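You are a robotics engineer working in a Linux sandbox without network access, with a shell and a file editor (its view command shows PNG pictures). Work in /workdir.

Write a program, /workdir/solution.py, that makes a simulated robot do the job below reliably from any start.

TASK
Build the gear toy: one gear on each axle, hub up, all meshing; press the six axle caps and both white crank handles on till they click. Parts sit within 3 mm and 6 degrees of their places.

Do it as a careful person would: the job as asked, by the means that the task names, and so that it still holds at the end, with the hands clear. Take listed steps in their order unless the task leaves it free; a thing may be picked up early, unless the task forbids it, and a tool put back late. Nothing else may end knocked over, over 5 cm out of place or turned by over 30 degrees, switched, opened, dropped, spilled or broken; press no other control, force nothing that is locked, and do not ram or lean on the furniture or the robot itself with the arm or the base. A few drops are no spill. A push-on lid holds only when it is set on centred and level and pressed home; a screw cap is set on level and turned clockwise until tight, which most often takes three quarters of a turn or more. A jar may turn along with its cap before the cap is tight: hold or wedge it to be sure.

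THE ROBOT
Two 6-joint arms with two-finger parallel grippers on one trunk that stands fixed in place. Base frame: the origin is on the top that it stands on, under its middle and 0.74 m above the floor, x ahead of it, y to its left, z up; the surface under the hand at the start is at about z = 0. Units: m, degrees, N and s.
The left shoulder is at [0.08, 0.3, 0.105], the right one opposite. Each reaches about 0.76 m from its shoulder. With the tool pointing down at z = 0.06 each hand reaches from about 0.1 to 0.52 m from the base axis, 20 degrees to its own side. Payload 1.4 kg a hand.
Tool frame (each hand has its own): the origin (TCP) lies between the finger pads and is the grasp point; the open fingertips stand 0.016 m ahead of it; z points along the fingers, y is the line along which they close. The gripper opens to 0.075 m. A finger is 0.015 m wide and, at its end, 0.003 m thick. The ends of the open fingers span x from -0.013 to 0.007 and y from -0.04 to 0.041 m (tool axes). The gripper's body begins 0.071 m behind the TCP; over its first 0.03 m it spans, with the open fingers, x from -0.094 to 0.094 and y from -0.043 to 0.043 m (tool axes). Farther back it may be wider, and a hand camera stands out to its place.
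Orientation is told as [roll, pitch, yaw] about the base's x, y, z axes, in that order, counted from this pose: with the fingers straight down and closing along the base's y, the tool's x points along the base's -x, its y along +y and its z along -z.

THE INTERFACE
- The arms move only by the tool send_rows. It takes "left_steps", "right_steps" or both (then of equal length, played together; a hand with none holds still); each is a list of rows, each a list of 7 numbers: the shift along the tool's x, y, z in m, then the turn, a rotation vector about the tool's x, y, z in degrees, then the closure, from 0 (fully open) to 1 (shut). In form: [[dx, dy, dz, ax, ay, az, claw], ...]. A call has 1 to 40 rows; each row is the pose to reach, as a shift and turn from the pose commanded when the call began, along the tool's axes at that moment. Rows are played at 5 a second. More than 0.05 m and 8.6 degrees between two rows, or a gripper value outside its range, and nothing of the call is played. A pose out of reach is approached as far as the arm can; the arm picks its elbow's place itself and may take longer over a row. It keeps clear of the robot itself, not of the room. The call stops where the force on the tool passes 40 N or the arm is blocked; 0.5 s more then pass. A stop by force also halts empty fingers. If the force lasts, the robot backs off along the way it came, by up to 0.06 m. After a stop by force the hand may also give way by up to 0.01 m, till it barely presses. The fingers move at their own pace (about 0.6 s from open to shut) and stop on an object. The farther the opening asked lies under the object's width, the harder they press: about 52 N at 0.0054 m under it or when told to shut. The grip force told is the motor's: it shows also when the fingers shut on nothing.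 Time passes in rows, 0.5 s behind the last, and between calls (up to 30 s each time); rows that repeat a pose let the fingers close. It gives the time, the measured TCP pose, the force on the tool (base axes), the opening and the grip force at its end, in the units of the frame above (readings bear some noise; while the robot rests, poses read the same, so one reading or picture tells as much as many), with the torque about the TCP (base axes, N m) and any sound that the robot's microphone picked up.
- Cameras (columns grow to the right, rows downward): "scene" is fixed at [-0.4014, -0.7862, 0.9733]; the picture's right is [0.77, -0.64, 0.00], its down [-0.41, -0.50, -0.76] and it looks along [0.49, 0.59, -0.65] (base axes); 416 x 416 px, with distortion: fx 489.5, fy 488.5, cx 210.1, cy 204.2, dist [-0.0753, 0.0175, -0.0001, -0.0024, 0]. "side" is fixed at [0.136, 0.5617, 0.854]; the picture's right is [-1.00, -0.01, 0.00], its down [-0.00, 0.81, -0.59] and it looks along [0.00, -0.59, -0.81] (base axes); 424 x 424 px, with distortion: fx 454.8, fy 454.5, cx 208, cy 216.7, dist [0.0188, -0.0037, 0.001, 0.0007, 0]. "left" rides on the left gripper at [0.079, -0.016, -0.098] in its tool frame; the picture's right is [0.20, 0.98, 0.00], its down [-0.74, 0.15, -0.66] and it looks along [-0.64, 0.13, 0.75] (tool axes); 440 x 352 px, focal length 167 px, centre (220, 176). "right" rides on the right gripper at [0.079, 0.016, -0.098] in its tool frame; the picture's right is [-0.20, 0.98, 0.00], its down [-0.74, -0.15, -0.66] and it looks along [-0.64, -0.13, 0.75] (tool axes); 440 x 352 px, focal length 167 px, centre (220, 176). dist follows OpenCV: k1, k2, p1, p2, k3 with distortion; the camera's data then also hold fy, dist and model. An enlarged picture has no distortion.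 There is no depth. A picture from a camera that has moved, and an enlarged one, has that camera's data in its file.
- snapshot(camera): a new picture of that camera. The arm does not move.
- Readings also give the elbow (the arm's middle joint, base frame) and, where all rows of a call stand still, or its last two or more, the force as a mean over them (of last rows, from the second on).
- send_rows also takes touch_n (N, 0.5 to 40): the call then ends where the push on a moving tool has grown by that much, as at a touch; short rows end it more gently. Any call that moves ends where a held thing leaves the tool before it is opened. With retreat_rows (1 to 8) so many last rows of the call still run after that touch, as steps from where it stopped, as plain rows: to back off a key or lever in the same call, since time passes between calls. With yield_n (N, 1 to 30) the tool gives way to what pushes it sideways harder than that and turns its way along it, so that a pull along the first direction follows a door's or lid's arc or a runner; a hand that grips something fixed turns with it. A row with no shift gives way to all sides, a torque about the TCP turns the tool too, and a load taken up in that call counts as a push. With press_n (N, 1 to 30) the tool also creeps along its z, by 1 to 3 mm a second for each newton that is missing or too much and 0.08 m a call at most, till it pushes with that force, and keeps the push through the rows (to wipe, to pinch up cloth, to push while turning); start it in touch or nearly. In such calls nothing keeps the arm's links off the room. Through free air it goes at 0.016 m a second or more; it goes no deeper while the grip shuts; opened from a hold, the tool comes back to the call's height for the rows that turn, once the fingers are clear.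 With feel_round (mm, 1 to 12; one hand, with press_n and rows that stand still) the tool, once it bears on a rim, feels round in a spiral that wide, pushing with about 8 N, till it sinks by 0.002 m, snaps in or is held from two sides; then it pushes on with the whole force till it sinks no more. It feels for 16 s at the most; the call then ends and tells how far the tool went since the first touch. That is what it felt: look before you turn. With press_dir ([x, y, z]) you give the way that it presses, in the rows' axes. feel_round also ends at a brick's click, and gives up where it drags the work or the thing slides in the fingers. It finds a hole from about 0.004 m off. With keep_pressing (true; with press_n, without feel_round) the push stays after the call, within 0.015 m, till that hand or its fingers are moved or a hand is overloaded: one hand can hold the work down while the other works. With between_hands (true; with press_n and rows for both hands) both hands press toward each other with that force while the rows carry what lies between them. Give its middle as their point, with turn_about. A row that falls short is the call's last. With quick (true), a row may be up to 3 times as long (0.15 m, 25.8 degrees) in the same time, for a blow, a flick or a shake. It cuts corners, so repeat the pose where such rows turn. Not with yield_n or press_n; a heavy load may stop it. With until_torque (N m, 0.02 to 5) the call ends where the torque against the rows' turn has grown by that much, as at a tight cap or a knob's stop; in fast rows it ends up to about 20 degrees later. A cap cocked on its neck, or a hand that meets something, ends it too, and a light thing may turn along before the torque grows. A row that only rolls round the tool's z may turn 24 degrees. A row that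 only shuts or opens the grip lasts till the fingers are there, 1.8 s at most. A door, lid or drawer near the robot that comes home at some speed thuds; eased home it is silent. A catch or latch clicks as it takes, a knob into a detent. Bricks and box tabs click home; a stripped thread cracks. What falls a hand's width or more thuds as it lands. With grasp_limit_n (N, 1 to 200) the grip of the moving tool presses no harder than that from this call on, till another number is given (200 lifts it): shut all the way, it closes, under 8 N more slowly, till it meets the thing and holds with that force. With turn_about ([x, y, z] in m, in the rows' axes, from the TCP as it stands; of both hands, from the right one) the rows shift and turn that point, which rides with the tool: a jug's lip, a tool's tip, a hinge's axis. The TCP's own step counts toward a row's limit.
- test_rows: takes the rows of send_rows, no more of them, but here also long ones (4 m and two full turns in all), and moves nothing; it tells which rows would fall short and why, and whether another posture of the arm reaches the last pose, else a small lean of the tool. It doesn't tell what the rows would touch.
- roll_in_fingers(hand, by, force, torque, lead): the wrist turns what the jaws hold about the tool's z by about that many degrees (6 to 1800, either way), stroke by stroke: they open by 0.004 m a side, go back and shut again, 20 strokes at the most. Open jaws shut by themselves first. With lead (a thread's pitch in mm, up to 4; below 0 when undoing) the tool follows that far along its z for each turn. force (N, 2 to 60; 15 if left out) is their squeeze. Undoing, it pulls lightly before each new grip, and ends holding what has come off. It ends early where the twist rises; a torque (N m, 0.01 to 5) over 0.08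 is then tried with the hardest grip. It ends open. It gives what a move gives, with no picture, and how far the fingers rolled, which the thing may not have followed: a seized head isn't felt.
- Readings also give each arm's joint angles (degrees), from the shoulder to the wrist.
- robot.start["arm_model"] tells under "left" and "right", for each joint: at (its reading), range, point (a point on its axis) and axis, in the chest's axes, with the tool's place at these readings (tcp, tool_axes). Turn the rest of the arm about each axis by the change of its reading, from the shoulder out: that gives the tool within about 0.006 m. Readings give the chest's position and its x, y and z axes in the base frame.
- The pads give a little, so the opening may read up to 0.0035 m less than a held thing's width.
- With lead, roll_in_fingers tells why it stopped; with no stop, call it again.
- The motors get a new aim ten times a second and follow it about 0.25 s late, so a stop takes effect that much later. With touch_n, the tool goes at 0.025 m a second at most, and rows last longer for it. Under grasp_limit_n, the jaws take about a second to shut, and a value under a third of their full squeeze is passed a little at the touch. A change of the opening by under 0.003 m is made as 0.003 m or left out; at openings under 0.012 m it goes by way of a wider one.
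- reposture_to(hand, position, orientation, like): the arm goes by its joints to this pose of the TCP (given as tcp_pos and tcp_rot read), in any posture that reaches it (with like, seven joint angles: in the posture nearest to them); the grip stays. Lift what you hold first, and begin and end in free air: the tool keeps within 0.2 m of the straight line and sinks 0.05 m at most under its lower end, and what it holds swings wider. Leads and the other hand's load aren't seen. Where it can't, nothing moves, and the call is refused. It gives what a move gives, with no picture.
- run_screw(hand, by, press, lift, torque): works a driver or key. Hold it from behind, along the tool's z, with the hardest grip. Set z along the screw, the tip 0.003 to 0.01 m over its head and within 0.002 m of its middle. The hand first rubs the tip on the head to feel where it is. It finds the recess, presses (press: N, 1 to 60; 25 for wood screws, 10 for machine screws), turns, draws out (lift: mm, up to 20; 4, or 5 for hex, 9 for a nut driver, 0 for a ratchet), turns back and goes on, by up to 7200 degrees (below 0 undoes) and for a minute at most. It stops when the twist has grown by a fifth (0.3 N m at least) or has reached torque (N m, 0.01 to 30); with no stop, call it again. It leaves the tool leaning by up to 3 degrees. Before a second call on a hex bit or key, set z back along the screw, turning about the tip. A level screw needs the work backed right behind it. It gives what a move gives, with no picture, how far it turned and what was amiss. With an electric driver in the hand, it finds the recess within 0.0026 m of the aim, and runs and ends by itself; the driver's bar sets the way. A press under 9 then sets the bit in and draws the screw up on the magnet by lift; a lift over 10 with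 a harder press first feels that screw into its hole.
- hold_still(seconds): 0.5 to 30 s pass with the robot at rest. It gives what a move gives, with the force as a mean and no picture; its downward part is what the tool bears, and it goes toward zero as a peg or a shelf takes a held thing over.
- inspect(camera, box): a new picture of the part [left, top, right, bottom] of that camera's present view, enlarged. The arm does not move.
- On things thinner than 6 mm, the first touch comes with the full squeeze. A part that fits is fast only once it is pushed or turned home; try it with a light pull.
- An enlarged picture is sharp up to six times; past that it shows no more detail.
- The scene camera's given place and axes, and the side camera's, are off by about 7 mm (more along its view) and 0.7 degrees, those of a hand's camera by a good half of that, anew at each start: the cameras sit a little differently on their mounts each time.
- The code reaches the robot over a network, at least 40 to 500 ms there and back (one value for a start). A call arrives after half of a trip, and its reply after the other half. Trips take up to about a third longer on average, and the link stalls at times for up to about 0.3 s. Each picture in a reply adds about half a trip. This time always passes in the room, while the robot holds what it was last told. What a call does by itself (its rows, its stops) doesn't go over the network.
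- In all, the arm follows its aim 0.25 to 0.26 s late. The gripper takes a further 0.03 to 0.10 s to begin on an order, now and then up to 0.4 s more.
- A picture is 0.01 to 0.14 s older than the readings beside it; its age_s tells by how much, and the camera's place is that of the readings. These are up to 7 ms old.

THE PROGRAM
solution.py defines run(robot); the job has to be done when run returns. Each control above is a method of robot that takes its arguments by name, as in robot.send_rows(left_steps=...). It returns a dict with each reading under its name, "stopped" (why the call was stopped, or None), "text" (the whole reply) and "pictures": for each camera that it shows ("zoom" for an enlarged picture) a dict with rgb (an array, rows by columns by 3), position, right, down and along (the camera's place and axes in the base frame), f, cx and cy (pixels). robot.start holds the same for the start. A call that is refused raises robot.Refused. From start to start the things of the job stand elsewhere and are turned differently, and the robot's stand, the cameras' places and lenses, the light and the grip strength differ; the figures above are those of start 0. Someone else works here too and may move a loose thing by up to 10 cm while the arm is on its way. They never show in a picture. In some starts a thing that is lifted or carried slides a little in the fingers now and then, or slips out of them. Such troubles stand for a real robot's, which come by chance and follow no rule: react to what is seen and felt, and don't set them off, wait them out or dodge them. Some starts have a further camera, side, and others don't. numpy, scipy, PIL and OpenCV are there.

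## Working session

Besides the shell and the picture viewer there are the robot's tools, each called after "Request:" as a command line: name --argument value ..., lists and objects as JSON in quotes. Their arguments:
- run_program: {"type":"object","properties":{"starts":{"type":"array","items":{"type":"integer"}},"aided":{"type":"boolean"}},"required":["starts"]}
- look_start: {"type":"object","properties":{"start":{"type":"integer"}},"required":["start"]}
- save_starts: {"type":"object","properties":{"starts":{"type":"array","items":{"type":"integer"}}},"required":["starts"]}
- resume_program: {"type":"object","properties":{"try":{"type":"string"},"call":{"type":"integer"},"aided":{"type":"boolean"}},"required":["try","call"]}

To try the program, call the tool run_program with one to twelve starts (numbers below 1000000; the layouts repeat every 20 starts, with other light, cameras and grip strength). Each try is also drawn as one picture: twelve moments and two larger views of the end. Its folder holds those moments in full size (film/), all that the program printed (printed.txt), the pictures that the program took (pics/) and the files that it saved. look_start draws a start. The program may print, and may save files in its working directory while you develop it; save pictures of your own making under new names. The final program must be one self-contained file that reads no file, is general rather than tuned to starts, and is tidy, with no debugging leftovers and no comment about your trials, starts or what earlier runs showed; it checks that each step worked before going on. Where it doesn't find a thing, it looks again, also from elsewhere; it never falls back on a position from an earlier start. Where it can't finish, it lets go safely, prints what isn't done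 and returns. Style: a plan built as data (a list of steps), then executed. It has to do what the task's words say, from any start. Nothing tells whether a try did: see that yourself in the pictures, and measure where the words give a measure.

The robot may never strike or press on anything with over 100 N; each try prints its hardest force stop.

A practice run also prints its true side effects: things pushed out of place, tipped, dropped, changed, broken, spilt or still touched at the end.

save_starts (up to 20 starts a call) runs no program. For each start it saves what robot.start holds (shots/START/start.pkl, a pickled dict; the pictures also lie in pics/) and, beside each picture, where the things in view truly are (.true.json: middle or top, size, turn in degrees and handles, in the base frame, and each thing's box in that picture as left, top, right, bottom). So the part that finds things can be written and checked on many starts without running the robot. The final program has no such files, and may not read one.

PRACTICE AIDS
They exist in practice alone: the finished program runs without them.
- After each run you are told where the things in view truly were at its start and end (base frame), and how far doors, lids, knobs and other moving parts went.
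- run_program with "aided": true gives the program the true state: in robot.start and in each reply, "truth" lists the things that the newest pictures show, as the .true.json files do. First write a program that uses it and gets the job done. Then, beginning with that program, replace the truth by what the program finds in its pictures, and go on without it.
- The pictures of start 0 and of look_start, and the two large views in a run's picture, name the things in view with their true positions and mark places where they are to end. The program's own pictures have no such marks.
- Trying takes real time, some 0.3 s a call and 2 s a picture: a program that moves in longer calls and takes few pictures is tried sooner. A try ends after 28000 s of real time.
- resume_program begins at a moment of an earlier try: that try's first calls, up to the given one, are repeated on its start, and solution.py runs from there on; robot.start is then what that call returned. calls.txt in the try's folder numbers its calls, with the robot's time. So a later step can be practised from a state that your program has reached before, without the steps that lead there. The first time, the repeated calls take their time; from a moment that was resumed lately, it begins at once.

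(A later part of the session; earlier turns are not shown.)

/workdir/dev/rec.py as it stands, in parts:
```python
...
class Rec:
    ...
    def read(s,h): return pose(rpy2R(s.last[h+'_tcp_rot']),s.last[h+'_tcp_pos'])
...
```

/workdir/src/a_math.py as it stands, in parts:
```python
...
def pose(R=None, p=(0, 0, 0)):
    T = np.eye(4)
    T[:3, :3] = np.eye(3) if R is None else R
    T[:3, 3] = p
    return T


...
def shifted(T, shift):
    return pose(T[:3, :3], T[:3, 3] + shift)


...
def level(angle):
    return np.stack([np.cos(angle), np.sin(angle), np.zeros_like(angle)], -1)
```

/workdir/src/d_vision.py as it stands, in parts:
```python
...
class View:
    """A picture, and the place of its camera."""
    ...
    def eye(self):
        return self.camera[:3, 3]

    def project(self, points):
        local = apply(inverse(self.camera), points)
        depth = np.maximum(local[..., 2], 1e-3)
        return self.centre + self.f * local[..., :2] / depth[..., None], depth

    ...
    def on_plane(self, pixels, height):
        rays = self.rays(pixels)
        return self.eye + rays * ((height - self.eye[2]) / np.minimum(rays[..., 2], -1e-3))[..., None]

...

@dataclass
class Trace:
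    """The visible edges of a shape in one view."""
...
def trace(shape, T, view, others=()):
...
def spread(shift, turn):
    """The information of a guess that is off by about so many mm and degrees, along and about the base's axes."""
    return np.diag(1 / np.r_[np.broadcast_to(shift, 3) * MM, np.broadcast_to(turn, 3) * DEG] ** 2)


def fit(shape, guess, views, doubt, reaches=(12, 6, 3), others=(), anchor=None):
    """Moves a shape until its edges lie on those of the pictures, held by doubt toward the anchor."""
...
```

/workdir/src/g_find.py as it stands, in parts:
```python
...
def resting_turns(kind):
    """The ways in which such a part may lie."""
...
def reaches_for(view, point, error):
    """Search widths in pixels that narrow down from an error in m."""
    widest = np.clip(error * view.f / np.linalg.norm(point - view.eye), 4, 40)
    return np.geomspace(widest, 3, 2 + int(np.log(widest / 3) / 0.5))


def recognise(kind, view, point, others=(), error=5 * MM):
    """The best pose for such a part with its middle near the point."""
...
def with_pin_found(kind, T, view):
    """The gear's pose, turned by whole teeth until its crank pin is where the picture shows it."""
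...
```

```bash
cd /workdir; cat src/b_kin.py src/f_arm.py src/g_find.py
```

```text
# ---------------------------------------------------------------- arm kinematics

class Linkage:
    """One arm's geometry. All joint angles are zero with the upper arm upright and the tool down."""

    MOVING = (0, 1, 3, 4, 5, 6)
    ZERO = np.array([0, 0, 90, 90, 90, 0]) * DEG
    AXES = np.array([Z, Y, Y, Y, X, Z])

    def __init__(self, model, chest):
        def listed(key):
            return np.array([model[key][i] for i in self.MOVING], float)

        points, axes = listed("point") + chest, unit(listed("axis"))
        tcp = np.array(model["tcp"]) + chest
        for i, angle in enumerate(self.ZERO - listed("at") * DEG):
            R = rot(axes[i] * angle)
            points[i + 1:] = points[i] + (points[i + 1:] - points[i]) @ R.T
            axes[i + 1:] = axes[i + 1:] @ R.T
            tcp = points[i] + R @ (tcp - points[i])
        self.signs = np.sign((axes * self.AXES).sum(1))
        self.limits = np.sort((listed("range") * DEG - self.ZERO[:, None]) * self.signs[:, None], axis=1)
        wrist = np.array([points[5, 0], points[0, 1], points[4, 2]])
        points[4] = points[5] = wrist
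        self.foot = points[0]
        self.links = np.diff(np.vstack([points, tcp]), axis=0) * [1, 0, 1]

    def frames(self, q):
        """The joints' places and axes, and the tool's pose."""
        R, p, places, axes = np.eye(3), self.foot, [], []
        for angle, axis, link in zip(q, self.AXES, self.links):
            places.append(p)
            axes.append(R @ axis)
            R = R @ rot(axis * angle)
            p = p + R @ link
        return np.array(places), np.array(axes), pose(R @ TOOL_DOWN, p)

    def forward(self, q):
        return self.frames(q)[2]

    def jacobian(self, q, point=None):
        places, axes, T = self.frames(q)
        point = T[:3, 3] if point is None else point
        return np.hstack([np.cross(axes, point - places), axes]).T

    def solve(self, T):
        """The joint angles for a tool pose, whatever their limits; None beyond the arm's length."""
        R = T[:3, :3] @ TOOL_DOWN
        wrist = T[:3, 3] - R @ self.links[5] - self.foot
        swing = heading(wrist)
        M = rot(-Z * swing) @ R
        pitch = np.arctan2(M[0, 2], M[2, 2])
        lean, roll = -np.arcsin(np.clip(M[1, 2], -1, 1)), np.arctan2(M[1, 0], M[1, 1])
        target = np.array([np.hypot(*wrist[:2]), 0, wrist[2]]) - self.links[0] - rot(Y * pitch) @ self.links[3]
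        upper, fore, reach = (np.hypot(v[0], v[2]) for v in (self.links[1], self.links[2], target))
        if not abs(upper - fore) < reach < upper + fore:
            return None
        bend = np.arccos((reach ** 2 - upper ** 2 - fore ** 2) / (2 * upper * fore))
        upper_zero, fore_zero, aim = (np.arctan2(v[0], v[2]) for v in (self.links[1], self.links[2], target))
        shoulder = aim - np.arctan2(fore * np.sin(bend), upper + fore * np.cos(bend)) - upper_zero
        elbow = bend - (fore_zero - upper_zero)
        return np.array([swing, shoulder, elbow, pitch - shoulder - elbow, lean, roll])

    def margin(self, q):
        """How far the joints are from their nearest limit."""
        if q is None:
            return -np.pi
        return min((q - self.limits[:, 0]).min(), (self.limits[:, 1] - q).min())


# ---------------------------------------------------------------- one arm

class Trouble(Exception):
    """A step did not go as planned."""


def camera_pose(picture):
    u, _, vt = np.linalg.svd(np.array([picture["right"], picture["down"], picture["along"]], float).T)
    return pose(u @ vt, picture["position"])


class Arm:
    """An arm with its camera. Poses are those of the tool as it truly stands, by the calibration."""

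    ROW_SHIFT, ROW_TURN = 0.045, 8 * DEG
    # The joints stick. They come to rest repeatably when each arrives from the same side, from beyond its slack.
    RUN_UP = np.array([1.0, 2.4, 2.4, -1.9, 1.3, 1.5]) * DEG
    # How far the joints' zeros, the foot's pose and the tool's pose may differ from the readings.
    ERROR_SPREAD = np.r_[np.array([0.5, 0.7, 0.7, 2.5, 2, 2.5]) * DEG, np.array([10, 6, 3]) * MM,
                         np.array([0.7, 0.7, 0.5]) * DEG, np.full(3, 0.7 * MM), np.full(3, 0.5 * DEG)]

    def __init__(self, robot, name):
        self.robot, self.name = robot, name
        self.linkage = Linkage(robot.start["arm_model"][name], np.array(robot.start["chest position"]))
        self.side = np.sign(self.linkage.foot[1])
        self.set_errors(np.zeros(18))
        self.take_reading(robot.start)
        self.command = self.q.copy()
        self.lag = np.array([0, 0.5, -0.4, 0.3, 0, 0]) * DEG
        self.claw = 0.0
        picture = robot.start["pictures"][name]
        self.listed_mount = inverse(self.linkage.forward(self.q)) @ camera_pose(picture)
        self.mount = self.listed_mount
        self.lens = View(picture, self.mount)

    # -- where the tool is

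    def set_errors(self, errors):
        self.zeros = errors[:6]
        self.stand = shifted(turned(np.eye(4), rot(errors[9:12]), self.linkage.foot), errors[6:9])
        self.flange = nudged(np.eye(4), errors[12:])

    def place(self, q):
        return self.stand @ self.linkage.forward(q + self.zeros) @ self.flange

    def joints(self, T):
        q = self.linkage.solve(inverse(self.stand) @ T @ inverse(self.flange))
        return None if q is None else q - self.zeros

    @property
    def tool(self):
        return self.place(self.q)

    def take_reading(self, reply):
        roll, pitch, yaw = np.array(reply[f"{self.name}_tcp_rot"]) * DEG
        R = rot(Z * yaw) @ rot(Y * pitch) @ rot(X * roll) @ TOOL_DOWN
        self.q = self.linkage.solve(pose(R, reply[f"{self.name}_tcp_pos"]))
        self.gap = reply[f"{self.name}_finger_gap"]
        self.force = np.array(reply.get(f"{self.name}_mean force", reply[f"{self.name}_wrist_force"]))
        self.reply = reply

    def aimed(self, point, tilt, spin=0.0, at=(0, 0, 0)):
        """The pose that has the tool's point `at` on the point, the fingers tilted away from the shoulder."""
        R = rot(Z * (heading(point - self.linkage.foot) + spin)) @ rot(-Y * tilt) @ TOOL_DOWN
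        return pose(R, point - R @ np.array(at, float))

    # -- pictures

    def look(self, at=None, zoom=1.0):
        """A picture, enlarged around a point."""
        size = self.lens.size
        self.lens.camera = self.tool @ self.mount
        middle = size / 2 if at is None else self.lens.project(at)[0] + 0.5
        half = size / 2 / zoom
        middle = np.clip(middle, half, size - half)
        box = [float(v) for v in (*(middle - half), *(middle + half))]
        picture = self.robot.inspect(camera=self.name, box=box)["pictures"]["zoom"]
        self.q = self.linkage.solve(camera_pose(picture) @ inverse(self.listed_mount))
        view = View(picture, self.tool @ self.mount)
        pieces = [rings[k:k + 2].reshape(-1, 3) for rings in finger_rings(self.gap) for k in range(3)]
        view.cover([apply(self.tool, piece) for piece in pieces + [GRIPPER_BODY * MM]])
        return view

    def find_mount(self):
        """Measures how the camera sits on the gripper, from the fingers in its pictures."""
        views = [self.look(), self.look(self.tool[:3, 3], 2.5)]
        for view in views:
            view.camera = self.listed_mount
            view.covered[:] = 0
        shape, doubt = fingers_shape(self.gap, self.listed_mount[:3, 3]), spread(3, 0.4)
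        guesses = [pose(p=shift * 4 * MM) for shift in np.vstack([0 * X, np.eye(3), -np.eye(3)])]
        fits = [fit(shape, guess, views[:1], doubt, (14, 10, 7, 4), anchor=np.eye(4)) for guess in guesses]
        best = fit(shape, max(fits, key=lambda f: f.support).pose, views, doubt, (6, 4, 3, 2), anchor=np.eye(4))
        self.mount = inverse(best.pose) @ self.listed_mount
        return best.share > 0.5

    # -- moves

    def play(self, commands, **options):
        """Commands these joint angles, one a row. Tells whether all rows were played."""
        for first in range(0, len(commands), 40):
            origin, rows = inverse(self.linkage.forward(self.command)), []
            for q in commands[first:first + 40]:
                step = origin @ self.linkage.forward(q)
                rows.append([float(v) for v in (*step[:3, 3], *rot_vector(step[:3, :3]) / DEG, self.claw)])
            reply = self.robot.send_rows(**{f"{self.name}_steps": rows}, **options)
            self.take_reading(reply)
            if reply["stopped"] or "out of reach" in reply["text"]:
                self.command = self.q + self.lag
                return False
            self.command = q
        return True

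    def ramp(self, start, end, rows=1, pace=1.0):
        """Joint angles from start to end, in at least so many rows and within the limits of a row."""
        while True:
            path = start + (end - start) * np.linspace(0, 1, rows + 1)[:, None]
            poses = [self.linkage.forward(q) for q in path]
            steps = np.array([difference(a, b) for a, b in zip(poses[1:], poses)])
            excess = max(np.linalg.norm(steps[:, :3], axis=1).max() / self.ROW_SHIFT,
                         np.linalg.norm(steps[:, 3:], axis=1).max() / self.ROW_TURN) / pace
            if excess <= 1:
                return list(path[1:])
            rows = max(rows + 1, int(rows * excess))

    def move(self, *poses, pace=1.0):
        commands = [self.command]
        for T in poses:
            commands += self.ramp(commands[-1], self.joints(T) + self.lag, pace=pace)
        if not self.play(commands[1:] + commands[-1:]):
            raise Trouble(f"the {self.name} arm was stopped on its way")

    def set_gap(self, gap):
        self.claw = float(np.clip(1 - gap / OPEN, 0, 1))
        self.play([self.command] * 3)


# ---------------------------------------------------------------- finding things in pictures

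BENCH_LOW, BENCH_HIGH = (-0.06, -0.68), (0.76, 0.68)
BRASS = (40, 12, 0.56)


def base_guesses(marks):
    """Poses of the base that put axles on the most marks. A mark is a point and the axles it may belong to."""
    axles, guesses = np.c_[AXLES, np.zeros(6)] * MM, []
    for (a, firsts), (b, seconds) in itertools.permutations(marks, 2):
        for i, j in itertools.product(firsts, seconds):
            scale = np.linalg.norm((b - a)[:2]) / max(np.linalg.norm(axles[j] - axles[i]), 1e-9)
            if i < j and 0.7 < scale < 1.4:
                R = rot(Z * (heading(b - a) - heading(axles[j] - axles[i])))
                places = a + scale * (axles - axles[i]) @ R.T
                misses = [np.linalg.norm((places[list(mine)] - p)[:, :2], axis=1).min() for p, mine in marks]
                middle = (a + b) / 2 - R @ (axles[i] + axles[j]) / 2
                guesses.append((np.exp(-(np.array(misses) / 0.012) ** 2).sum(), pose(R, [*middle[:2], BOARD_LEVEL])))
    distinct = []
    for _, T in sorted(guesses, key=lambda guess: -guess[0]):
        if all(np.abs(apply(T, axles) - apply(other, axles)).max() > 0.02 for other in distinct):
            distinct.append(T)
    return distinct[:12]


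def brass_marks(view):
    plan = Plan(view, BOARD_LEVEL + 6 * MM, BENCH_LOW, BENCH_HIGH)
    brass = plan.coloured(*BRASS)
    return plan.peaks(plan.mean(brass, 0, 7 * MM) - plan.mean(brass, 11 * MM, 17 * MM), 0.2, 0.028, 10)


def find_bare_base(view, guesses=()):
    guesses = list(guesses) + base_guesses([(point, range(6)) for point in brass_marks(view)])
    fits = [fit(BASE_SHAPE, guess, [view], spread(20, 6), (24, 16, 10, 6, 4, 3)) for guess in guesses]
    return max(fits, key=lambda f: f.support, default=None)


def bench_plan(view, height):
    """The view from above, cut down to the part of the bench that it shows."""
    border = np.array(list(itertools.product(*(np.linspace(0, side, 5) for side in view.size))))
    seen = view.on_plane(border, height)[:, :2]
    low, high = np.maximum(seen.min(0), BENCH_LOW), np.minimum(seen.max(0), BENCH_HIGH)
    return Plan(view, height, low, np.maximum(high, low + 0.02))


def likely_places(kind, view):
    """Where the middle of such a part may be."""
    plan = bench_plan(view, MAT_TOP + (8 * MM if kind.teeth else 5 * MM))
    if kind.teeth:
        colour = plan.coloured(kind.hue, 11 if kind.hue < 60 else 35, kind.saturation)
        score = plan.mean(colour, 0, 0.7 * kind.radius) - plan.mean(colour, 1.25 * kind.radius, 1.6 * kind.radius)
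        return plan.peaks(score, 0.4, kind.radius, 3)
    if kind is HANDLE:
        white = np.clip((0.27 - plan.saturation) / 0.08, 0, 1)
        return plan.peaks(plan.mean(white, 0, 9 * MM) - 1.5 * plan.mean(white, 30 * MM, 40 * MM), 0.3, 0.022, 5)
    tones = cv2.GaussianBlur(np.log(plan.rgb + 0.03) @ OPPONENT_COLOURS.T, (0, 0), 6.5 * MM / plan.STEP)
    xx, yy, xy = (cv2.Sobel(tones, -1, dx, dy) for dx, dy in ((2, 0), (0, 2), (1, 1)))
    blob = np.sqrt(np.maximum(xx * yy - xy ** 2, 0) @ [1, 4, 4]) * (xx + yy < 0.01)[..., 0]
    wood = plan.mean(plan.coloured(36, 16, 0.17) * (plan.saturation < 0.6), 0, 7 * MM) > 0.6
    return plan.peaks(blob * wood, 0.004, 0.016, 12)


def resting_turns(kind):
    """The ways in which such a part may lie."""
    def around(tilt, count):
        return [rot(Z * 2 * np.pi * k / count) @ rot(Y * tilt * DEG) for k in range(count)]

    if kind.teeth:
        return [rot(Z * 2 * np.pi * k / 3 / kind.teeth) for k in range(3)]
    if kind is HANDLE:
        return around(0, 1) + around(90, 14)
    return around(0, 1) + around(180, 1) + around(35, 5) + around(100, 9)


def merit(found):
    """Edges that agree count for a fit, edges that the picture lacks against it."""
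    return found.support * (1 - 0.4 / max(found.share, 0.01))


def reaches_for(view, point, error):
    """Search widths in pixels that narrow down from an error in m."""
    widest = np.clip(error * view.f / np.linalg.norm(point - view.eye), 4, 40)
    return np.geomspace(widest, 3, 2 + int(np.log(widest / 3) / 0.5))


def recognise(kind, view, point, others=(), error=5 * MM):
    """The best pose for such a part with its middle near the point."""
    reaches, doubt, fits = reaches_for(view, point, error), spread((8, 8, 5), (20, 20, 25)), []
    for R in resting_turns(kind):
        fits.append(fit(kind.shape, pose(R, point - R[:, 2] * kind.height / 2), [view], doubt, reaches, others))
    best = max(fits, key=merit)
    if kind.crank:
        best.pose = with_pin_found(kind, best.pose, view)
    return fit(kind.shape, best.pose, [view], doubt, (5, 4, 3), others)


def with_pin_found(kind, T, view):
    """The gear's pose, turned by whole teeth until its crank pin is where the picture shows it."""
    def evidence(turned_pose):
        seen = trace(PIN_SHAPE, turned_pose, view, [(HUB_SHAPE, turned_pose)])
        if not len(seen.index):
            return 0.0
        offsets, clear = view.edges_across(seen.pixels, seen.normals, 3)
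        return ((clear * np.exp(-0.5 * (offsets / 1.5) ** 2)).max(1) - 0.35) @ seen.weights

    return max((T @ pose(rot(Z * 2 * np.pi * k / kind.teeth)) for k in range(kind.teeth)), key=evidence)
```

```bash
cd /workdir; cat dev/load.py dev/exp.py dev/vis.py dev/t16.py dev/t20.py dev/ba.py
```

```text
import glob
for _f in sorted(glob.glob('/workdir/src/*.py')):
    exec(compile(open(_f).read(),_f,'exec'))
import pickle, json, os, sys, time
np.set_printoptions(precision=4,suppress=True,linewidth=170)
def start_of(s): return pickle.load(open(f'/workdir/shots/{s}/start.pkl','rb'))
from load import *
class Spy:
    """records calls"""
    def __init__(s,robot): s.r=robot; s.start=robot.start; s.Refused=robot.Refused; s.truth=robot.start.get('truth'); s.log=[]
    def __getattr__(s,n):
        def f(**k):
            r=getattr(s.r,n)(**k)
            if r.get('truth'): s.truth=r['truth']
            if n=='send_rows': s.log.append((k,{a:b for a,b in r.items() if a not in('pictures','truth')}))
            return r
        return f
    def things(s,name):
        T=s.truth['things'] if isinstance(s.truth,dict) else s.truth
        return [t for t in T if t['name']==name]
def pack(v): return dict(rgb=v.rgb,f=v.f,cx=v.centre[0]+.5,cy=v.centre[1]+.5,camera=v.camera,covered=np.packbits(v.covered))
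def unpack(d):
    v=View(d,d['camera']); v.covered=np.unpackbits(d['covered']).reshape(v.covered.shape); return v
def sight(d): return np.array([0.079-0.25*d,0,-0.098+0.96*d])
def park(a): a.move(a.aimed(np.array([0.28,0.33*a.side,0.16]),12*DEG))
def viewpoints(a,p,count):
    C=[]
    for d,tilt,spin,dy in itertools.product((0.2,0.25),(0,12,25,38),(-70,-35,0,35,70),(-0.05,0.05)):
        T=a.aimed(p+Y*dy,tilt*DEG,spin*DEG,sight(d)); q=a.joints(T)
        if T[2,3]>0.105 and a.linkage.margin(q)>4*DEG: C.append((T,q))
    out=[min(C,key=lambda c:np.abs(c[1]-a.q).max())]
    while len(out)<min(count,len(C)): out.append(max(C,key=lambda c:min(np.linalg.norm((c[1]-o[1])*[3,2,2,1,1.5,.6]) for o in out)))
    path=[out.pop(0)]
    while out: path.append(out.pop(int(np.argmin([np.abs(c[1]-path[-1][1]).max() for c in out]))))
    return [c[0] for c in path]
def solve_errors(arms,sightings,base):
    def misses(x):
        for k,a in enumerate(arms): a.set_errors(x[18*k:18*k+18]*Arm.ERROR_SPREAD)
        B=nudged(base,x[36:]*np.array([.1,.1,.0015,.007,.007,1]))
        return np.r_[x,np.concatenate([difference(a.place(q),B@t)/np.r_[.6*MM,.6*MM,.35*MM,.1*DEG,.1*DEG,.17*DEG] for a,q,t in sightings])]
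    r=least_squares(misses,np.zeros(42),loss='soft_l1',f_scale=2.5); e=misses(r.x)
    return nudged(base,r.x[36:]*np.array([.1,.1,.0015,.007,.007,1])),e
def calibrate(arms,n=7):
  for attempt in range(2):
    S=[]; base=None
    for a in arms:
        a.set_errors(np.zeros(18))
    for a in arms:
        a.move(a.aimed(np.array([0.38,0,0.03]),22*DEG,0,sight(0.27))); B=find_bare_base(a.look()).pose
        for T in viewpoints(a,B[:3,3],n):
            a.move(T); v=a.look(); F=find_bare_base(v,[B]); 
            if F is None or F.share<0.6: print('poor',F and F.share); continue
            w=a.look(F.position,2); F=fit(BASE_SHAPE,F.pose,[v,w],spread(20,6),(4,3,2)); B=F.pose
            S.append((a,a.q,inverse(F.pose)@a.tool))
        park(a)
    flat=pose(rot(Z*heading(B[:3,0])),[*B[:2,3],BOARD_LEVEL])
    base,e=solve_errors(arms,S,flat); rms=np.sqrt((e[42:]**2).mean())
    print('calibration',len(S),'rms %.2f'%rms,'prior %.2f'%np.sqrt((e[:42]**2).mean()),base[:3,3].round(4),base[:3,2].round(4),round(heading(base[:3,0])/DEG,1))
    if rms<2: break
  return base
from load import *
from basic import rpy2R
def cam_of(p): 
    R=np.array([p['right'],p['down'],p['along']]).T; u,_,vt=np.linalg.svd(R); return pose(u@vt,p['position'])
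def draw(view,items,scale=2,others=()):
    im=cv2.resize(view.rgb,None,fx=scale,fy=scale,interpolation=cv2.INTER_CUBIC).copy()
    for sh,T in items:
        t=trace(sh,T,view,[o for o in others if o[0] is not sh])
        for p,w in zip(t.pixels,t.weights):
            q=np.round((p+0.5)*scale-0.5).astype(int); im[q[1]:q[1]+2,q[0]:q[0]+2]=(0,255,255)
    return im
def sheet(ims,name,cols=3,labels=None,width=None):
    ims=[i.copy() for i in ims]
    if width: ims=[cv2.resize(i,(width,int(width*i.shape[0]/i.shape[1])),interpolation=cv2.INTER_AREA if width<i.shape[1] else cv2.INTER_CUBIC) for i in ims]
    if labels:
        for i,l in zip(ims,labels): cv2.putText(i,str(l),(4,16),0,0.55,(0,0,0),3); cv2.putText(i,str(l),(4,16),0,0.55,(255,255,0),1)
    h=max(i.shape[0] for i in ims); w=max(i.shape[1] for i in ims); rows=-(-len(ims)//cols)
    W=np.zeros((rows*h,cols*w,3),'u1')
    for k,i in enumerate(ims): W[k//cols*h:k//cols*h+i.shape[0],k%cols*w:k%cols*w+i.shape[1]]=i
    cv2.imwrite('/workdir/view/'+name+'.png',W[...,::-1])
def groups(run,tag):
    """pictures taken at one posture"""
    log=pickle.load(open(f'/workdir/runs/{run}/log.pkl','rb')); out=[]; last=None
    for n,k,r,x in log:
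        if n in('inspect','snapshot') and x['tag']==tag:
            p=list(r['pictures'].values())[0]
            if last!=x['state']['time']: out.append(dict(hand=k['camera'],views=[],state=x['state'],truth=r.get('truth'),start=log[0][2],run=run)); last=x['state']['time']
            out[-1]['views'].append(View(p,cam_of(p)))
    return out
def true_pose(t): return pose(rot(Z*t['yaw']*DEG),t['centre'])
from exp import *
from vis import *
def closeups(name):
    out=[]
    for s in (0,4,5,12,14,15,18):
        D=pickle.load(open(f'/workdir/runs/006_start{s}/data.pkl','rb'))
        out+=[dict(c,start=s) for c in D['close'] if c['thing']['name']==name]
    return out
if __name__=='__main__':
  G=closeups('toy gear'); print(len(G))
  sheet([c['view']['rgb'] for c in G[:12]],'a',4,[(c['start'],c['thing']['size'][0],c['thing']['yaw']) for c in G[:12]])
  C=closeups('axle cap'); H=closeups('crank handle'); print(len(C),len(H))
  C2=[c for c in C if c['thing']['tilt']>20][:10]+C[:2]; 
  sheet([c['view']['rgb'][50:300,90:350] for c in C2]+[c['view']['rgb'] for c in H[:12]],'b',6,[(c['start'],c['thing']['tilt']) for c in C2+H[:12]],width=320)
from t16 import *
def kind_of(t): return CAP if t['name']=='axle cap' else HANDLE if t['name']=='crank handle' else [k for k in GEARS if k.teeth==round((t['size'][0]*1000-6)/4)][0] if t['name']=='toy gear' else None
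if __name__=='__main__':
  print([k.name for k in gear_train()])
  for name in ('toy gear','axle cap','crank handle'):
    out=[];bad=[];t0=time.time(); rng=np.random.default_rng(0)
    for c in closeups(name):
        t=c['thing']; k=kind_of(t); v=unpack(c['view']); P=likely_places(k,v); p=min(P,key=lambda p:np.linalg.norm(p-t['centre']),default=None)
        if p is None: out.append('none'); bad.append(v.rgb); continue
        F=recognise(k,v,p); e=(k.middle(F.pose)-t['centre'])*1000; dt=angle_between(F.axis,Z)/DEG-t['tilt']; dy=wrapped(heading(F.pose[:3,0])/DEG-t['yaw'],360) if k.crank else 0
        b=np.abs(e).max()>9 or abs(dt)>6 or abs(dy)>6 or F.share<.5
        out.append('%.2f'%F.share+('!(%d %d %d)'%(np.abs(e).max(),dt,dy) if b else ''))
        if b:
            im=draw(v,[(k.shape,F.pose)],1); cv2.circle(im,tuple(v.project(p)[0].astype(int)),3,(255,0,0),-1); bad.append(im)
    print(name,*out,'%.2f s each'%((time.time()-t0)/len(out)))
    if name=='toy gear': B=[]
    B+=bad
  sheet(B[:16],'a',4)
from vis import *
def adjust(make,theta,groups,rounds,sig=3.0,fixed=(),verbose=True):
    """groups: dicts with views, T, anchor, doubt, key; make(theta,key)->Shape"""
    names=[k for k in theta if k not in fixed]; th0=dict(theta)
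    for reach in rounds:
        cache={}
        def sh(key,n=None):
            if (key,n) not in cache:
                t=dict(theta)
                if n: t[n]+=0.002
                cache[key,n]=make(t,key)
            return cache[key,n]
        H=np.eye(len(names))/sig**2; g=np.array([(th0[n]-theta[n])/sig**2 for n in names]); back=[]; res=[]
        for G in groups:
            key=G.get('key'); S=sh(key)
            F=fit(S,G['T'],G['views'],G['doubt'],(reach,),anchor=G['anchor'],others=G.get('others',())); G['T']=T=F.pose; G['fit']=F
            if F.share<G.get('min',0.25): continue
            Js=[];Ks=[];rs=[];ws=[]
            for v in G['views']:
                t=trace(S,T,v,G.get('others',()))
                if not len(t.index): continue
                off,cl=v.edges_across(t.pixels,t.normals,reach); tr=cl*np.exp(-.5*(off/(reach*.45))**2); p=np.arange(len(off)),tr.argmax(1)
                W=apply(T,t.points); px,dp=v.project(W)
                gr=np.c_[v.f*t.normals,-((px-v.centre)*t.normals).sum(1)]@v.camera[:3,:3].T/dp[:,None]
                eye=apply(inverse(T),v.eye); K=[]
                for n in names:
                    P=sh(key,n).contours(eye)[0]
                    K.append((((P[t.index]-t.points)@T[:3,:3].T)*gr).sum(1)/0.002 if len(P)==len(S.contours(eye)[0]) else np.zeros(len(gr)))
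                Js.append(np.c_[gr,np.cross(W-T[:3,3],gr)]); Ks.append(np.array(K).T); rs.append(off[p]); ws.append(tr[p]*t.weights)
            J,K,r,w=np.vstack(Js),np.vstack(Ks),np.concatenate(rs),np.concatenate(ws)
            A=J.T@(J*w[:,None])+G['doubt']; B=J.T@(K*w[:,None]); a=J.T@(w*r)+G['doubt']@difference(G['anchor'],T)
            Ai=np.linalg.inv(A); H+=K.T@(K*w[:,None])-B.T@Ai@B; g+=K.T@(w*r)-B.T@Ai@a; back.append((G,Ai,B,a)); res.append(np.sqrt((w*r*r).sum()/w.sum()))
        d=np.linalg.solve(H,g)
        for n,x in zip(names,d): theta[n]+=x
        for G,Ai,B,a in back: G['T']=nudged(G['T'],Ai@(a-B@d))
        if verbose: print('reach',reach,'used',len(back),'of',len(groups),'rms %.3f'%np.mean(res),'share %.2f'%np.mean([G['fit'].share for G in groups]),'step %.3f'%np.abs(d).max(),flush=True)
    print({k:round(float(v),2) for k,v in theta.items()})
    return theta,dict(zip(names,np.sqrt(np.diag(np.linalg.inv(H)))))
```

```bash
cd /workdir; cat solution.py; cat dev/t19.py; ls view runs | head -60; cd dev; python t16.py
```

```text
import sys; sys.path.insert(0,'/workdir/dev')
from exp import *
def run(robot):
    robot=Spy(robot); arms=[Arm(robot,h) for h in HANDS]; D=dict(survey=[],close=[],fric=[])
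    try:
        for a in arms: print(a.find_mount(),end=' '); park(a)
        base=calibrate(arms); D['base']=base
        for a in arms:
            for az,r,z,tilt in ((-12,.40,.19,15),(35,.40,.17,15),(62,.30,.14,3),(72,.21,.13,0),(25,.22,.135,0),(-20,.24,.15,0)):
                p=a.linkage.foot*[1,1,0]+r*level(np.array(-a.side*az*DEG))+Z*z; T=a.aimed(p,tilt*DEG)
                if a.linkage.margin(a.joints(T))<2*DEG: T=a.aimed(p,(tilt+5)*DEG)
                try: a.move(T)
                except Trouble: print('stop',az,a.reply['text'][-200:])
                v=a.look(); V=[v]+[a.look(v.eye+v.rays(np.array([u,88.])),2) for u in (110,220,330)]
                D['survey'].append(dict(hand=a.name,views=[pack(v) for v in V],truth=robot.truth))
            rng=np.random.default_rng(1)
            for name in ('toy gear','axle cap','crank handle'):
              for t in robot.things(name):
                p=np.array(t['centre'])
                if p[1]*a.side<0: continue
                for tilt,at in ((10,(0.02,0,0.085)),(32,(-0.01,0,0.085))):
                    T=a.aimed(p,tilt*DEG,rng.uniform(-.3,.3),at); T[2,3]=max(T[2,3],0.125 if abs(p[1])>.33 else .1)
                    if a.linkage.margin(a.joints(T))<3*DEG or np.hypot(*(p-a.linkage.foot)[:2])<(0.27 if tilt>20 else .17) or np.hypot(*p[:2])<.14: continue
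                    try: a.move(T)
                    except Trouble: print('stop',name); continue
                    v=a.look(p,min(6,1.5*np.linalg.norm(p-(a.tool@a.mount)[:3,3])/(max(t['size'])+0.012)))
                    D['close'].append(dict(hand=a.name,view=pack(v),thing=t))
            park(a)
        a=arms[1]; q=a.joints(a.aimed(np.array([0.38,-0.12,0.11]),20*DEG)); a.move(a.place(q)); R=a.RUN_UP
        P={'step':[1,1,0,0],'lin':[1,1,.67,.33,0,0],'ease':[1,1,.5,.2,.05,0],'dither':[.55,-.48,.41,-.34,.27,-.2,.13,-.06,0]}
        for name,prof in P.items():
            for k in range(7):
                d=rng.normal(0,.2*DEG,6); a.play([q+d-R*s for s in prof]); q1=a.q; a.look(None,6); 
                D['fric'].append((name,q,d,q1,a.q))
        park(a)
    finally:
        D['log']=robot.log; pickle.dump(D,open('data.pkl','wb'))
from exp import *
from vis import *
ims=[]
for s in (0,4,5,12,14,15,18):
    D=pickle.load(open(f'/workdir/runs/006_start{s}/data.pkl','rb')); acc=0;W=0
    for g in D['survey']:
        for d in g['views'][1:]:
            v=unpack(d); p=Plan(v,0.009,BENCH_LOW,BENCH_HIGH); w=p.shown*((v.eye[2]/np.linalg.norm(p.points-v.eye,axis=2))**12)
            acc=acc+p.rgb*w[...,None]; W=W+w
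    im=(255*np.clip(acc/np.maximum(W,1e-12)[...,None],0,1)**.7).astype('u1')[::-1,::-1]; ims.append(np.ascontiguousarray(im))
sheet(ims[1:],'a',2,(4,5,12,14,15,18))
runs:
002_start4
003_start0
004_start0
004_start1
004_start7
004_start9
005_start0
005_start15
005_start3
006_start0
006_start12
006_start14
006_start15
006_start18
006_start2
006_start4
006_start5

view:
a.png
b.png
scene_0.png
scene_12.png
scene_16.png
scene_4.png
scene_8.png
side_0.png
side_12.png
side_16.png
side_4.png
side_8.png
65
49 22
```

View /workdir/start0/pics/000_side.png

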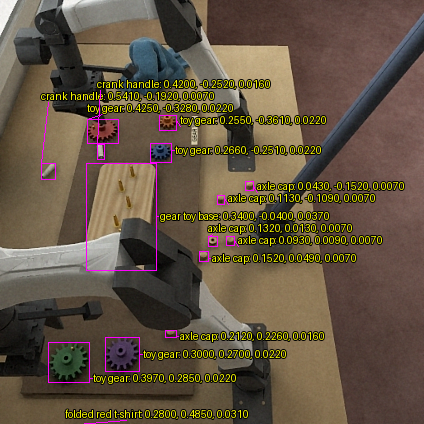

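View /workdir/view/a.png

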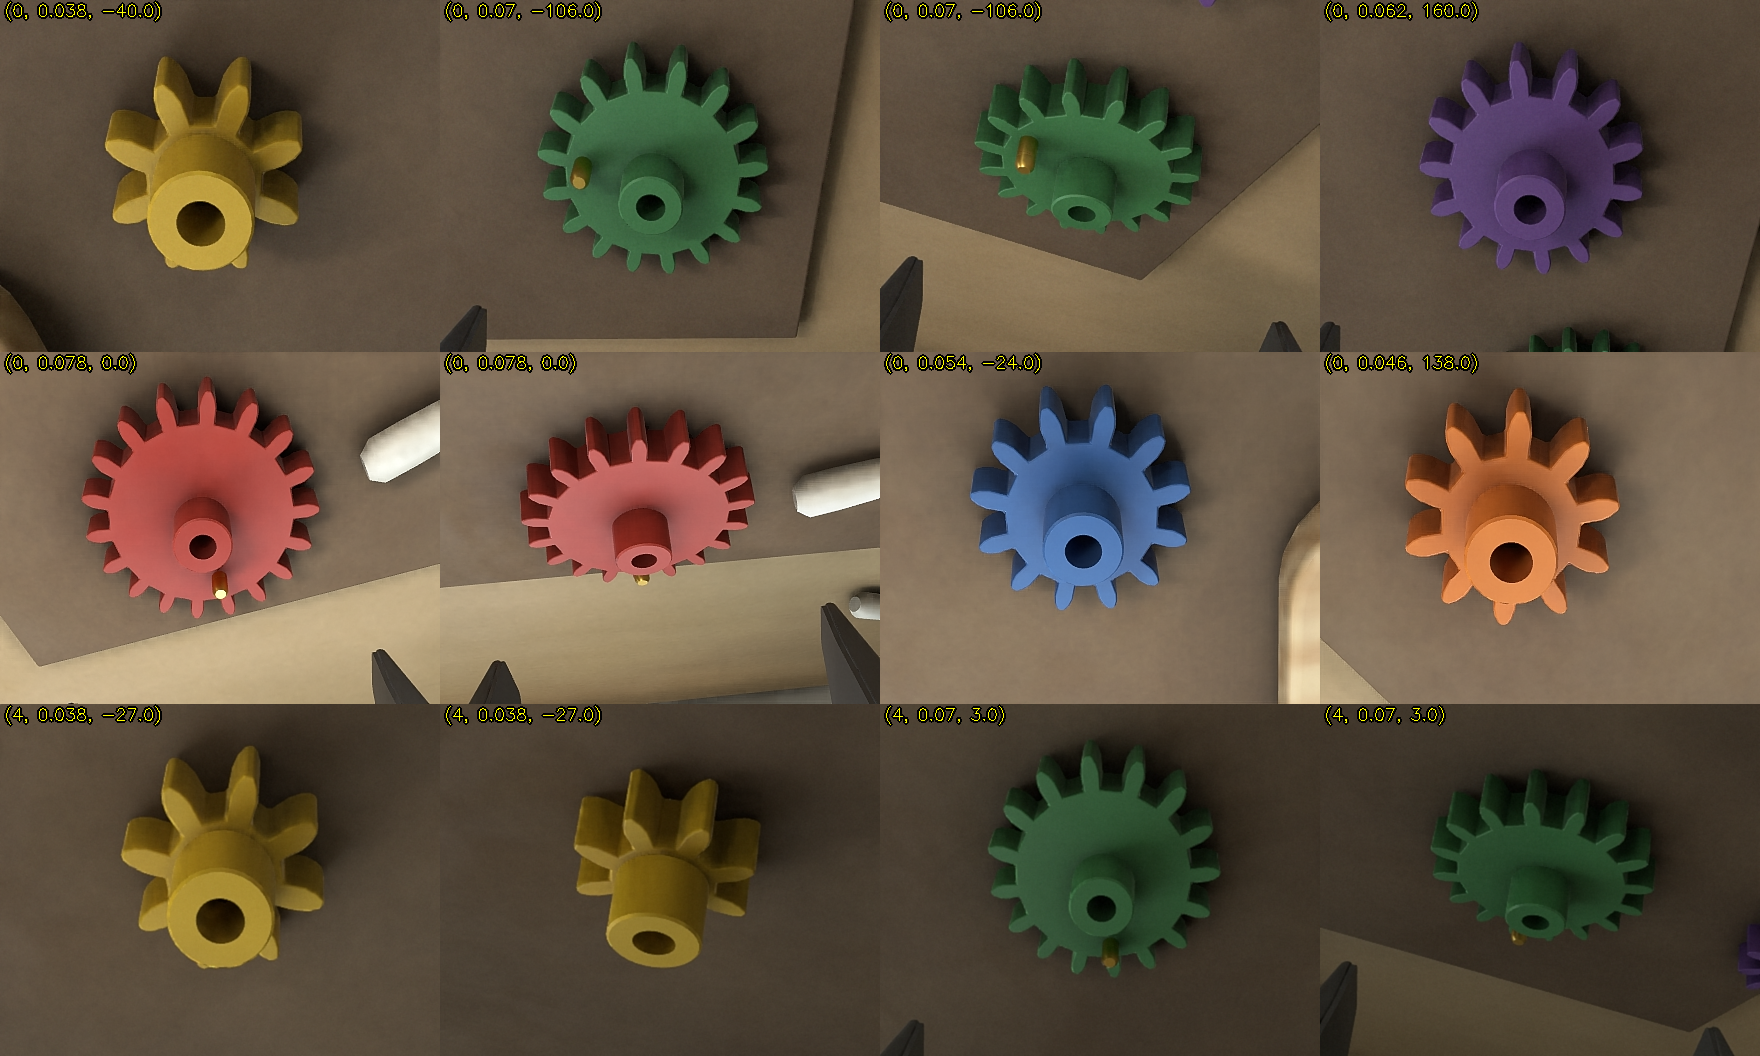

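View /workdir/view/b.png

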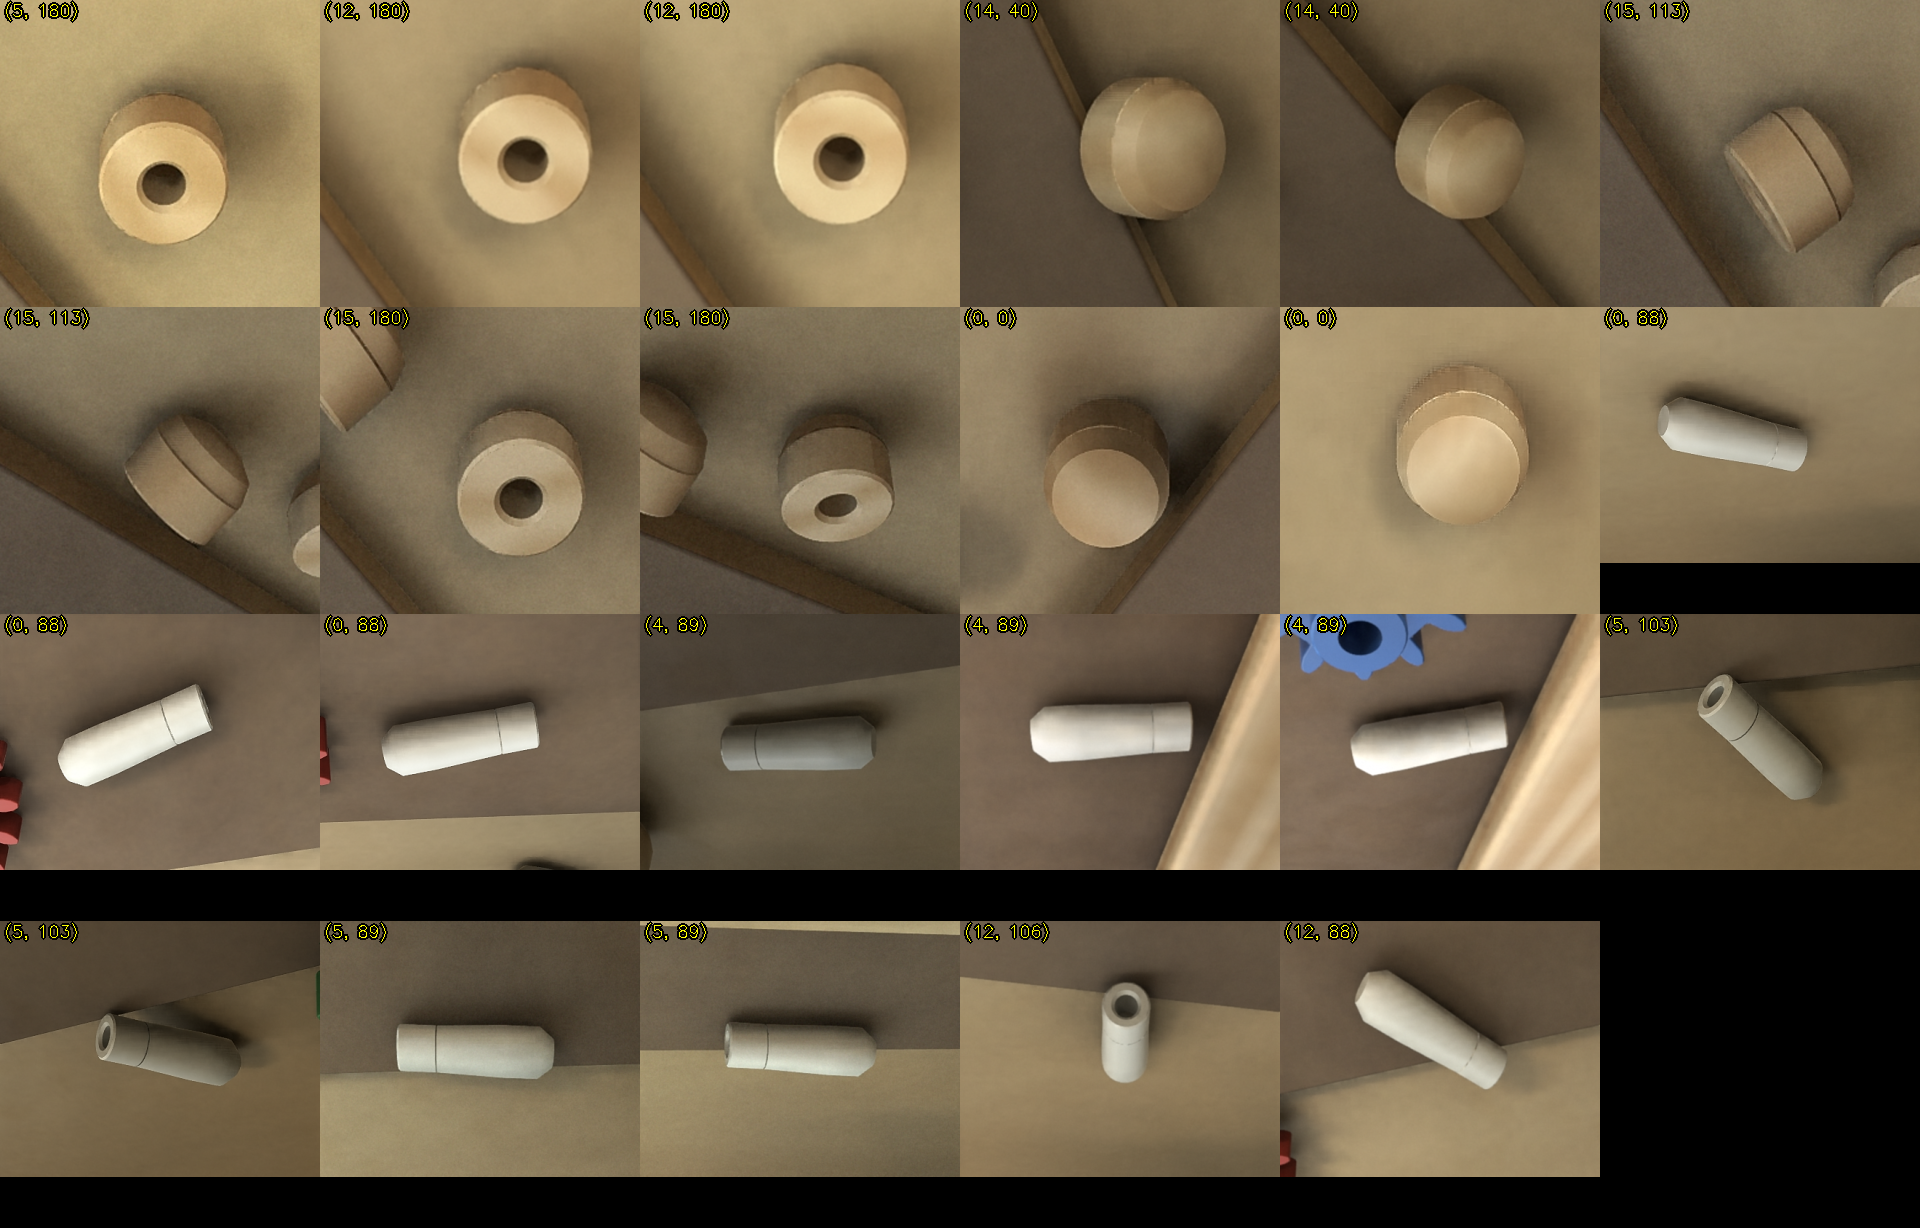

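```bash
cd /workdir; python - <<'E'
import re
s=open('src/d_vision.py').read()
s=s.replace('''@dataclass
class Trace:''','''class EdgeMap:
    """A square cut from a view at a given number of m to the pixel, for trying shapes at every place in it."""

    DIRECTIONS = 8

    def __init__(self, view, point, reach, resolution):
        middle, depth = view.project(point)
        scale = min(depth / view.f / resolution, 1.5)
        half = int(reach * view.f / depth * scale) + 2
        warp = np.c_[np.eye(2) * scale, half - middle * scale]
        rgb = cv2.GaussianBlur(view.rgb, (0, 0), max(0.45 / scale - 0.3, 0.01))
        picture = dict(rgb=cv2.warpAffine(rgb, warp, (2 * half + 1,) * 2, borderMode=cv2.BORDER_REPLICATE),
                       f=view.f * scale, **dict(zip(("cx", "cy"), warp @ [*view.centre, 1] + 0.5)))
        self.view = View(picture, view.camera)
        self.view.covered = cv2.warpAffine(view.covered, warp, (2 * half + 1,) * 2, flags=cv2.INTER_NEAREST, borderValue=1)
        tones, maps = self.view.tones, []
        dx, dy = cv2.Sobel(tones, -1, 1, 0) / 8, cv2.Sobel(tones, -1, 0, 1) / 8
        for c, s, _ in level(np.arange(self.DIRECTIONS) * np.pi / self.DIRECTIONS).astype(np.float32):
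            across, lengthwise = np.linalg.norm(c * dx + s * dy, axis=2), np.linalg.norm(c * dy - s * dx, axis=2)
            floor = view.grain * min(scale, 1) + 0.015 * tones[..., 0] + 1.5 * lengthwise
            clear = across ** 2 / (across ** 2 + floor ** 2 + 1e-6) * (across > 0.75 * cv2.dilate(across, None))
            maps.append(cv2.GaussianBlur(cv2.dilate(clear, None), (0, 0), 0.8))
        self.maps = np.where(self.view.covered, 0.4, np.float32(maps)).astype(np.float32)

    def best_shift(self, shape, T, error, others=()):
        """How well the shape matches at its best place within the error, and the shift there in pixels."""
        seen = trace(shape, T, self.view, others)
        reach = int(error * self.view.f / self.view.project(T[:3, 3])[1]) + 1
        windows = np.lib.stride_tricks.sliding_window_view(
            np.pad(self.maps, ((0, 0), (reach, reach), (reach, reach)), constant_values=0.4), (2 * reach + 1,) * 2, (1, 2))
        direction = np.round(np.arctan2(*seen.normals.T[::-1]) * self.DIRECTIONS / np.pi).astype(int) % self.DIRECTIONS
        column, row = np.round(seen.pixels).astype(int).T
        scores = np.tensordot(seen.weights.astype(np.float32), windows[direction, row, column] - 0.45, 1)
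        return float(scores.max()), np.array(np.unravel_index(scores.argmax(), scores.shape))[::-1] - reach


@dataclass
class Trace:''')
open('src/d_vision.py','w').write(s)
s=open('src/g_find.py').read()
a=s.index('def resting_turns'); b=s.index('def merit')
s=s[:a]+'''def resting_turns(kind):
    """The ways in which such a part may lie."""
    if kind.teeth:
        return [rot(Z * 2 * np.pi * k / 5 / kind.teeth) for k in range(5)]
    tilts = {0: 1, 75: 24, 89: 24, 104: 24} if kind is HANDLE else {0: 1, 20: 6, 40: 10, 90: 14, 113: 14, 160: 6, 180: 1}
    return [rot(Z * 2 * np.pi * k / count) @ rot(Y * tilt * DEG) for tilt, count in tilts.items() for k in range(count)]


'''+s[b:]
a=s.index('def recognise'); b=s.index('def with_pin_found')
s=s[:a]+'''def recognise(kind, view, point, others=(), error=12 * MM, turns=None, doubt=spread((6, 6, 5), 15), tries=4):
    """The best pose for such a part with its middle near the point."""
    resolution = kind.size / 65
    edges = EdgeMap(view, point, kind.size / 2 + error, resolution)
    trials = []
    for R in resting_turns(kind) if turns is None else turns:
        T = pose(R, point - R[:, 2] * kind.height / 2)
        score, shift = edges.best_shift(kind.shape, T, error, others)
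        trials.append((score, shifted(T, edges.view.on_plane(edges.view.project(point)[0] + shift, point[2]) - point)))
    reaches = reaches_for(view, point, 3.5 * resolution)
    fits = [fit(kind.shape, T, [view], doubt, reaches, others) for _, T in sorted(trials, key=lambda t: -t[0])[:tries]]
    best = max(fits, key=merit)
    if kind.crank:
        best.pose = with_pin_found(kind, best.pose, view)
    return fit(kind.shape, best.pose, [view], doubt, (5, 4, 3), others)


'''+s[b:]
open('src/g_find.py','w').write(s)
E
cd dev; python t20.py
```

```text
['purple gear', 'orange gear', 'green gear', 'blue gear', 'yellow gear', 'red gear']
toy gear 0.70 0.77 0.74 0.74 0.81 0.84 0.78 0.76 0.70 0.80 0.77 0.75 0.74 0.73 0.75 0.81 0.70 0.81 0.76 0.78 0.29!(1 -3 -156) 0.78 0.78 0.78 0.81 0.72 0.74 0.84 0.77 0.72 0.75 0.73 0.77 0.81 0.29!(4 -3 0) 0.76 0.76 0.69 0.70 0.19!(6 -1 -101) 0.73 0.77 0.28!(2 -3 0) 0.71 0.84 0.77 0.70 0.67!(9 0 0) 0.74 0.70 0.78 0.80 0.72 0.81 0.76 none none 0.73 0.68 0.75 0.81 0.72 0.81 0.78 0.83 0.05 s each
axle cap 0.73 0.72 0.79 0.82 0.78 0.80 0.83 0.82 0.63 0.37!(41 40 0) 0.85 0.85 0.72 0.58 0.82 0.86 0.87 0.79 0.83 0.78 0.60 0.59 0.64 0.83 0.71 0.76 0.74 0.82 0.85 0.86 0.83 0.80 0.80 0.59 0.64 0.54 0.28!(29 -68 0) 0.86 0.85 0.82 0.81 0.77 0.81 0.81 0.86 0.70 0.71 0.88 0.86 0.08 s each
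crank handle 0.46!(7 3 0) 0.76 0.88 0.85 0.91 0.89 0.85 0.84 0.90 0.80 0.80 0.86 0.89 0.85 0.85 0.88 0.79 0.90 0.90 0.55!(4 19 0) 0.90 0.69 0.07 s each
```

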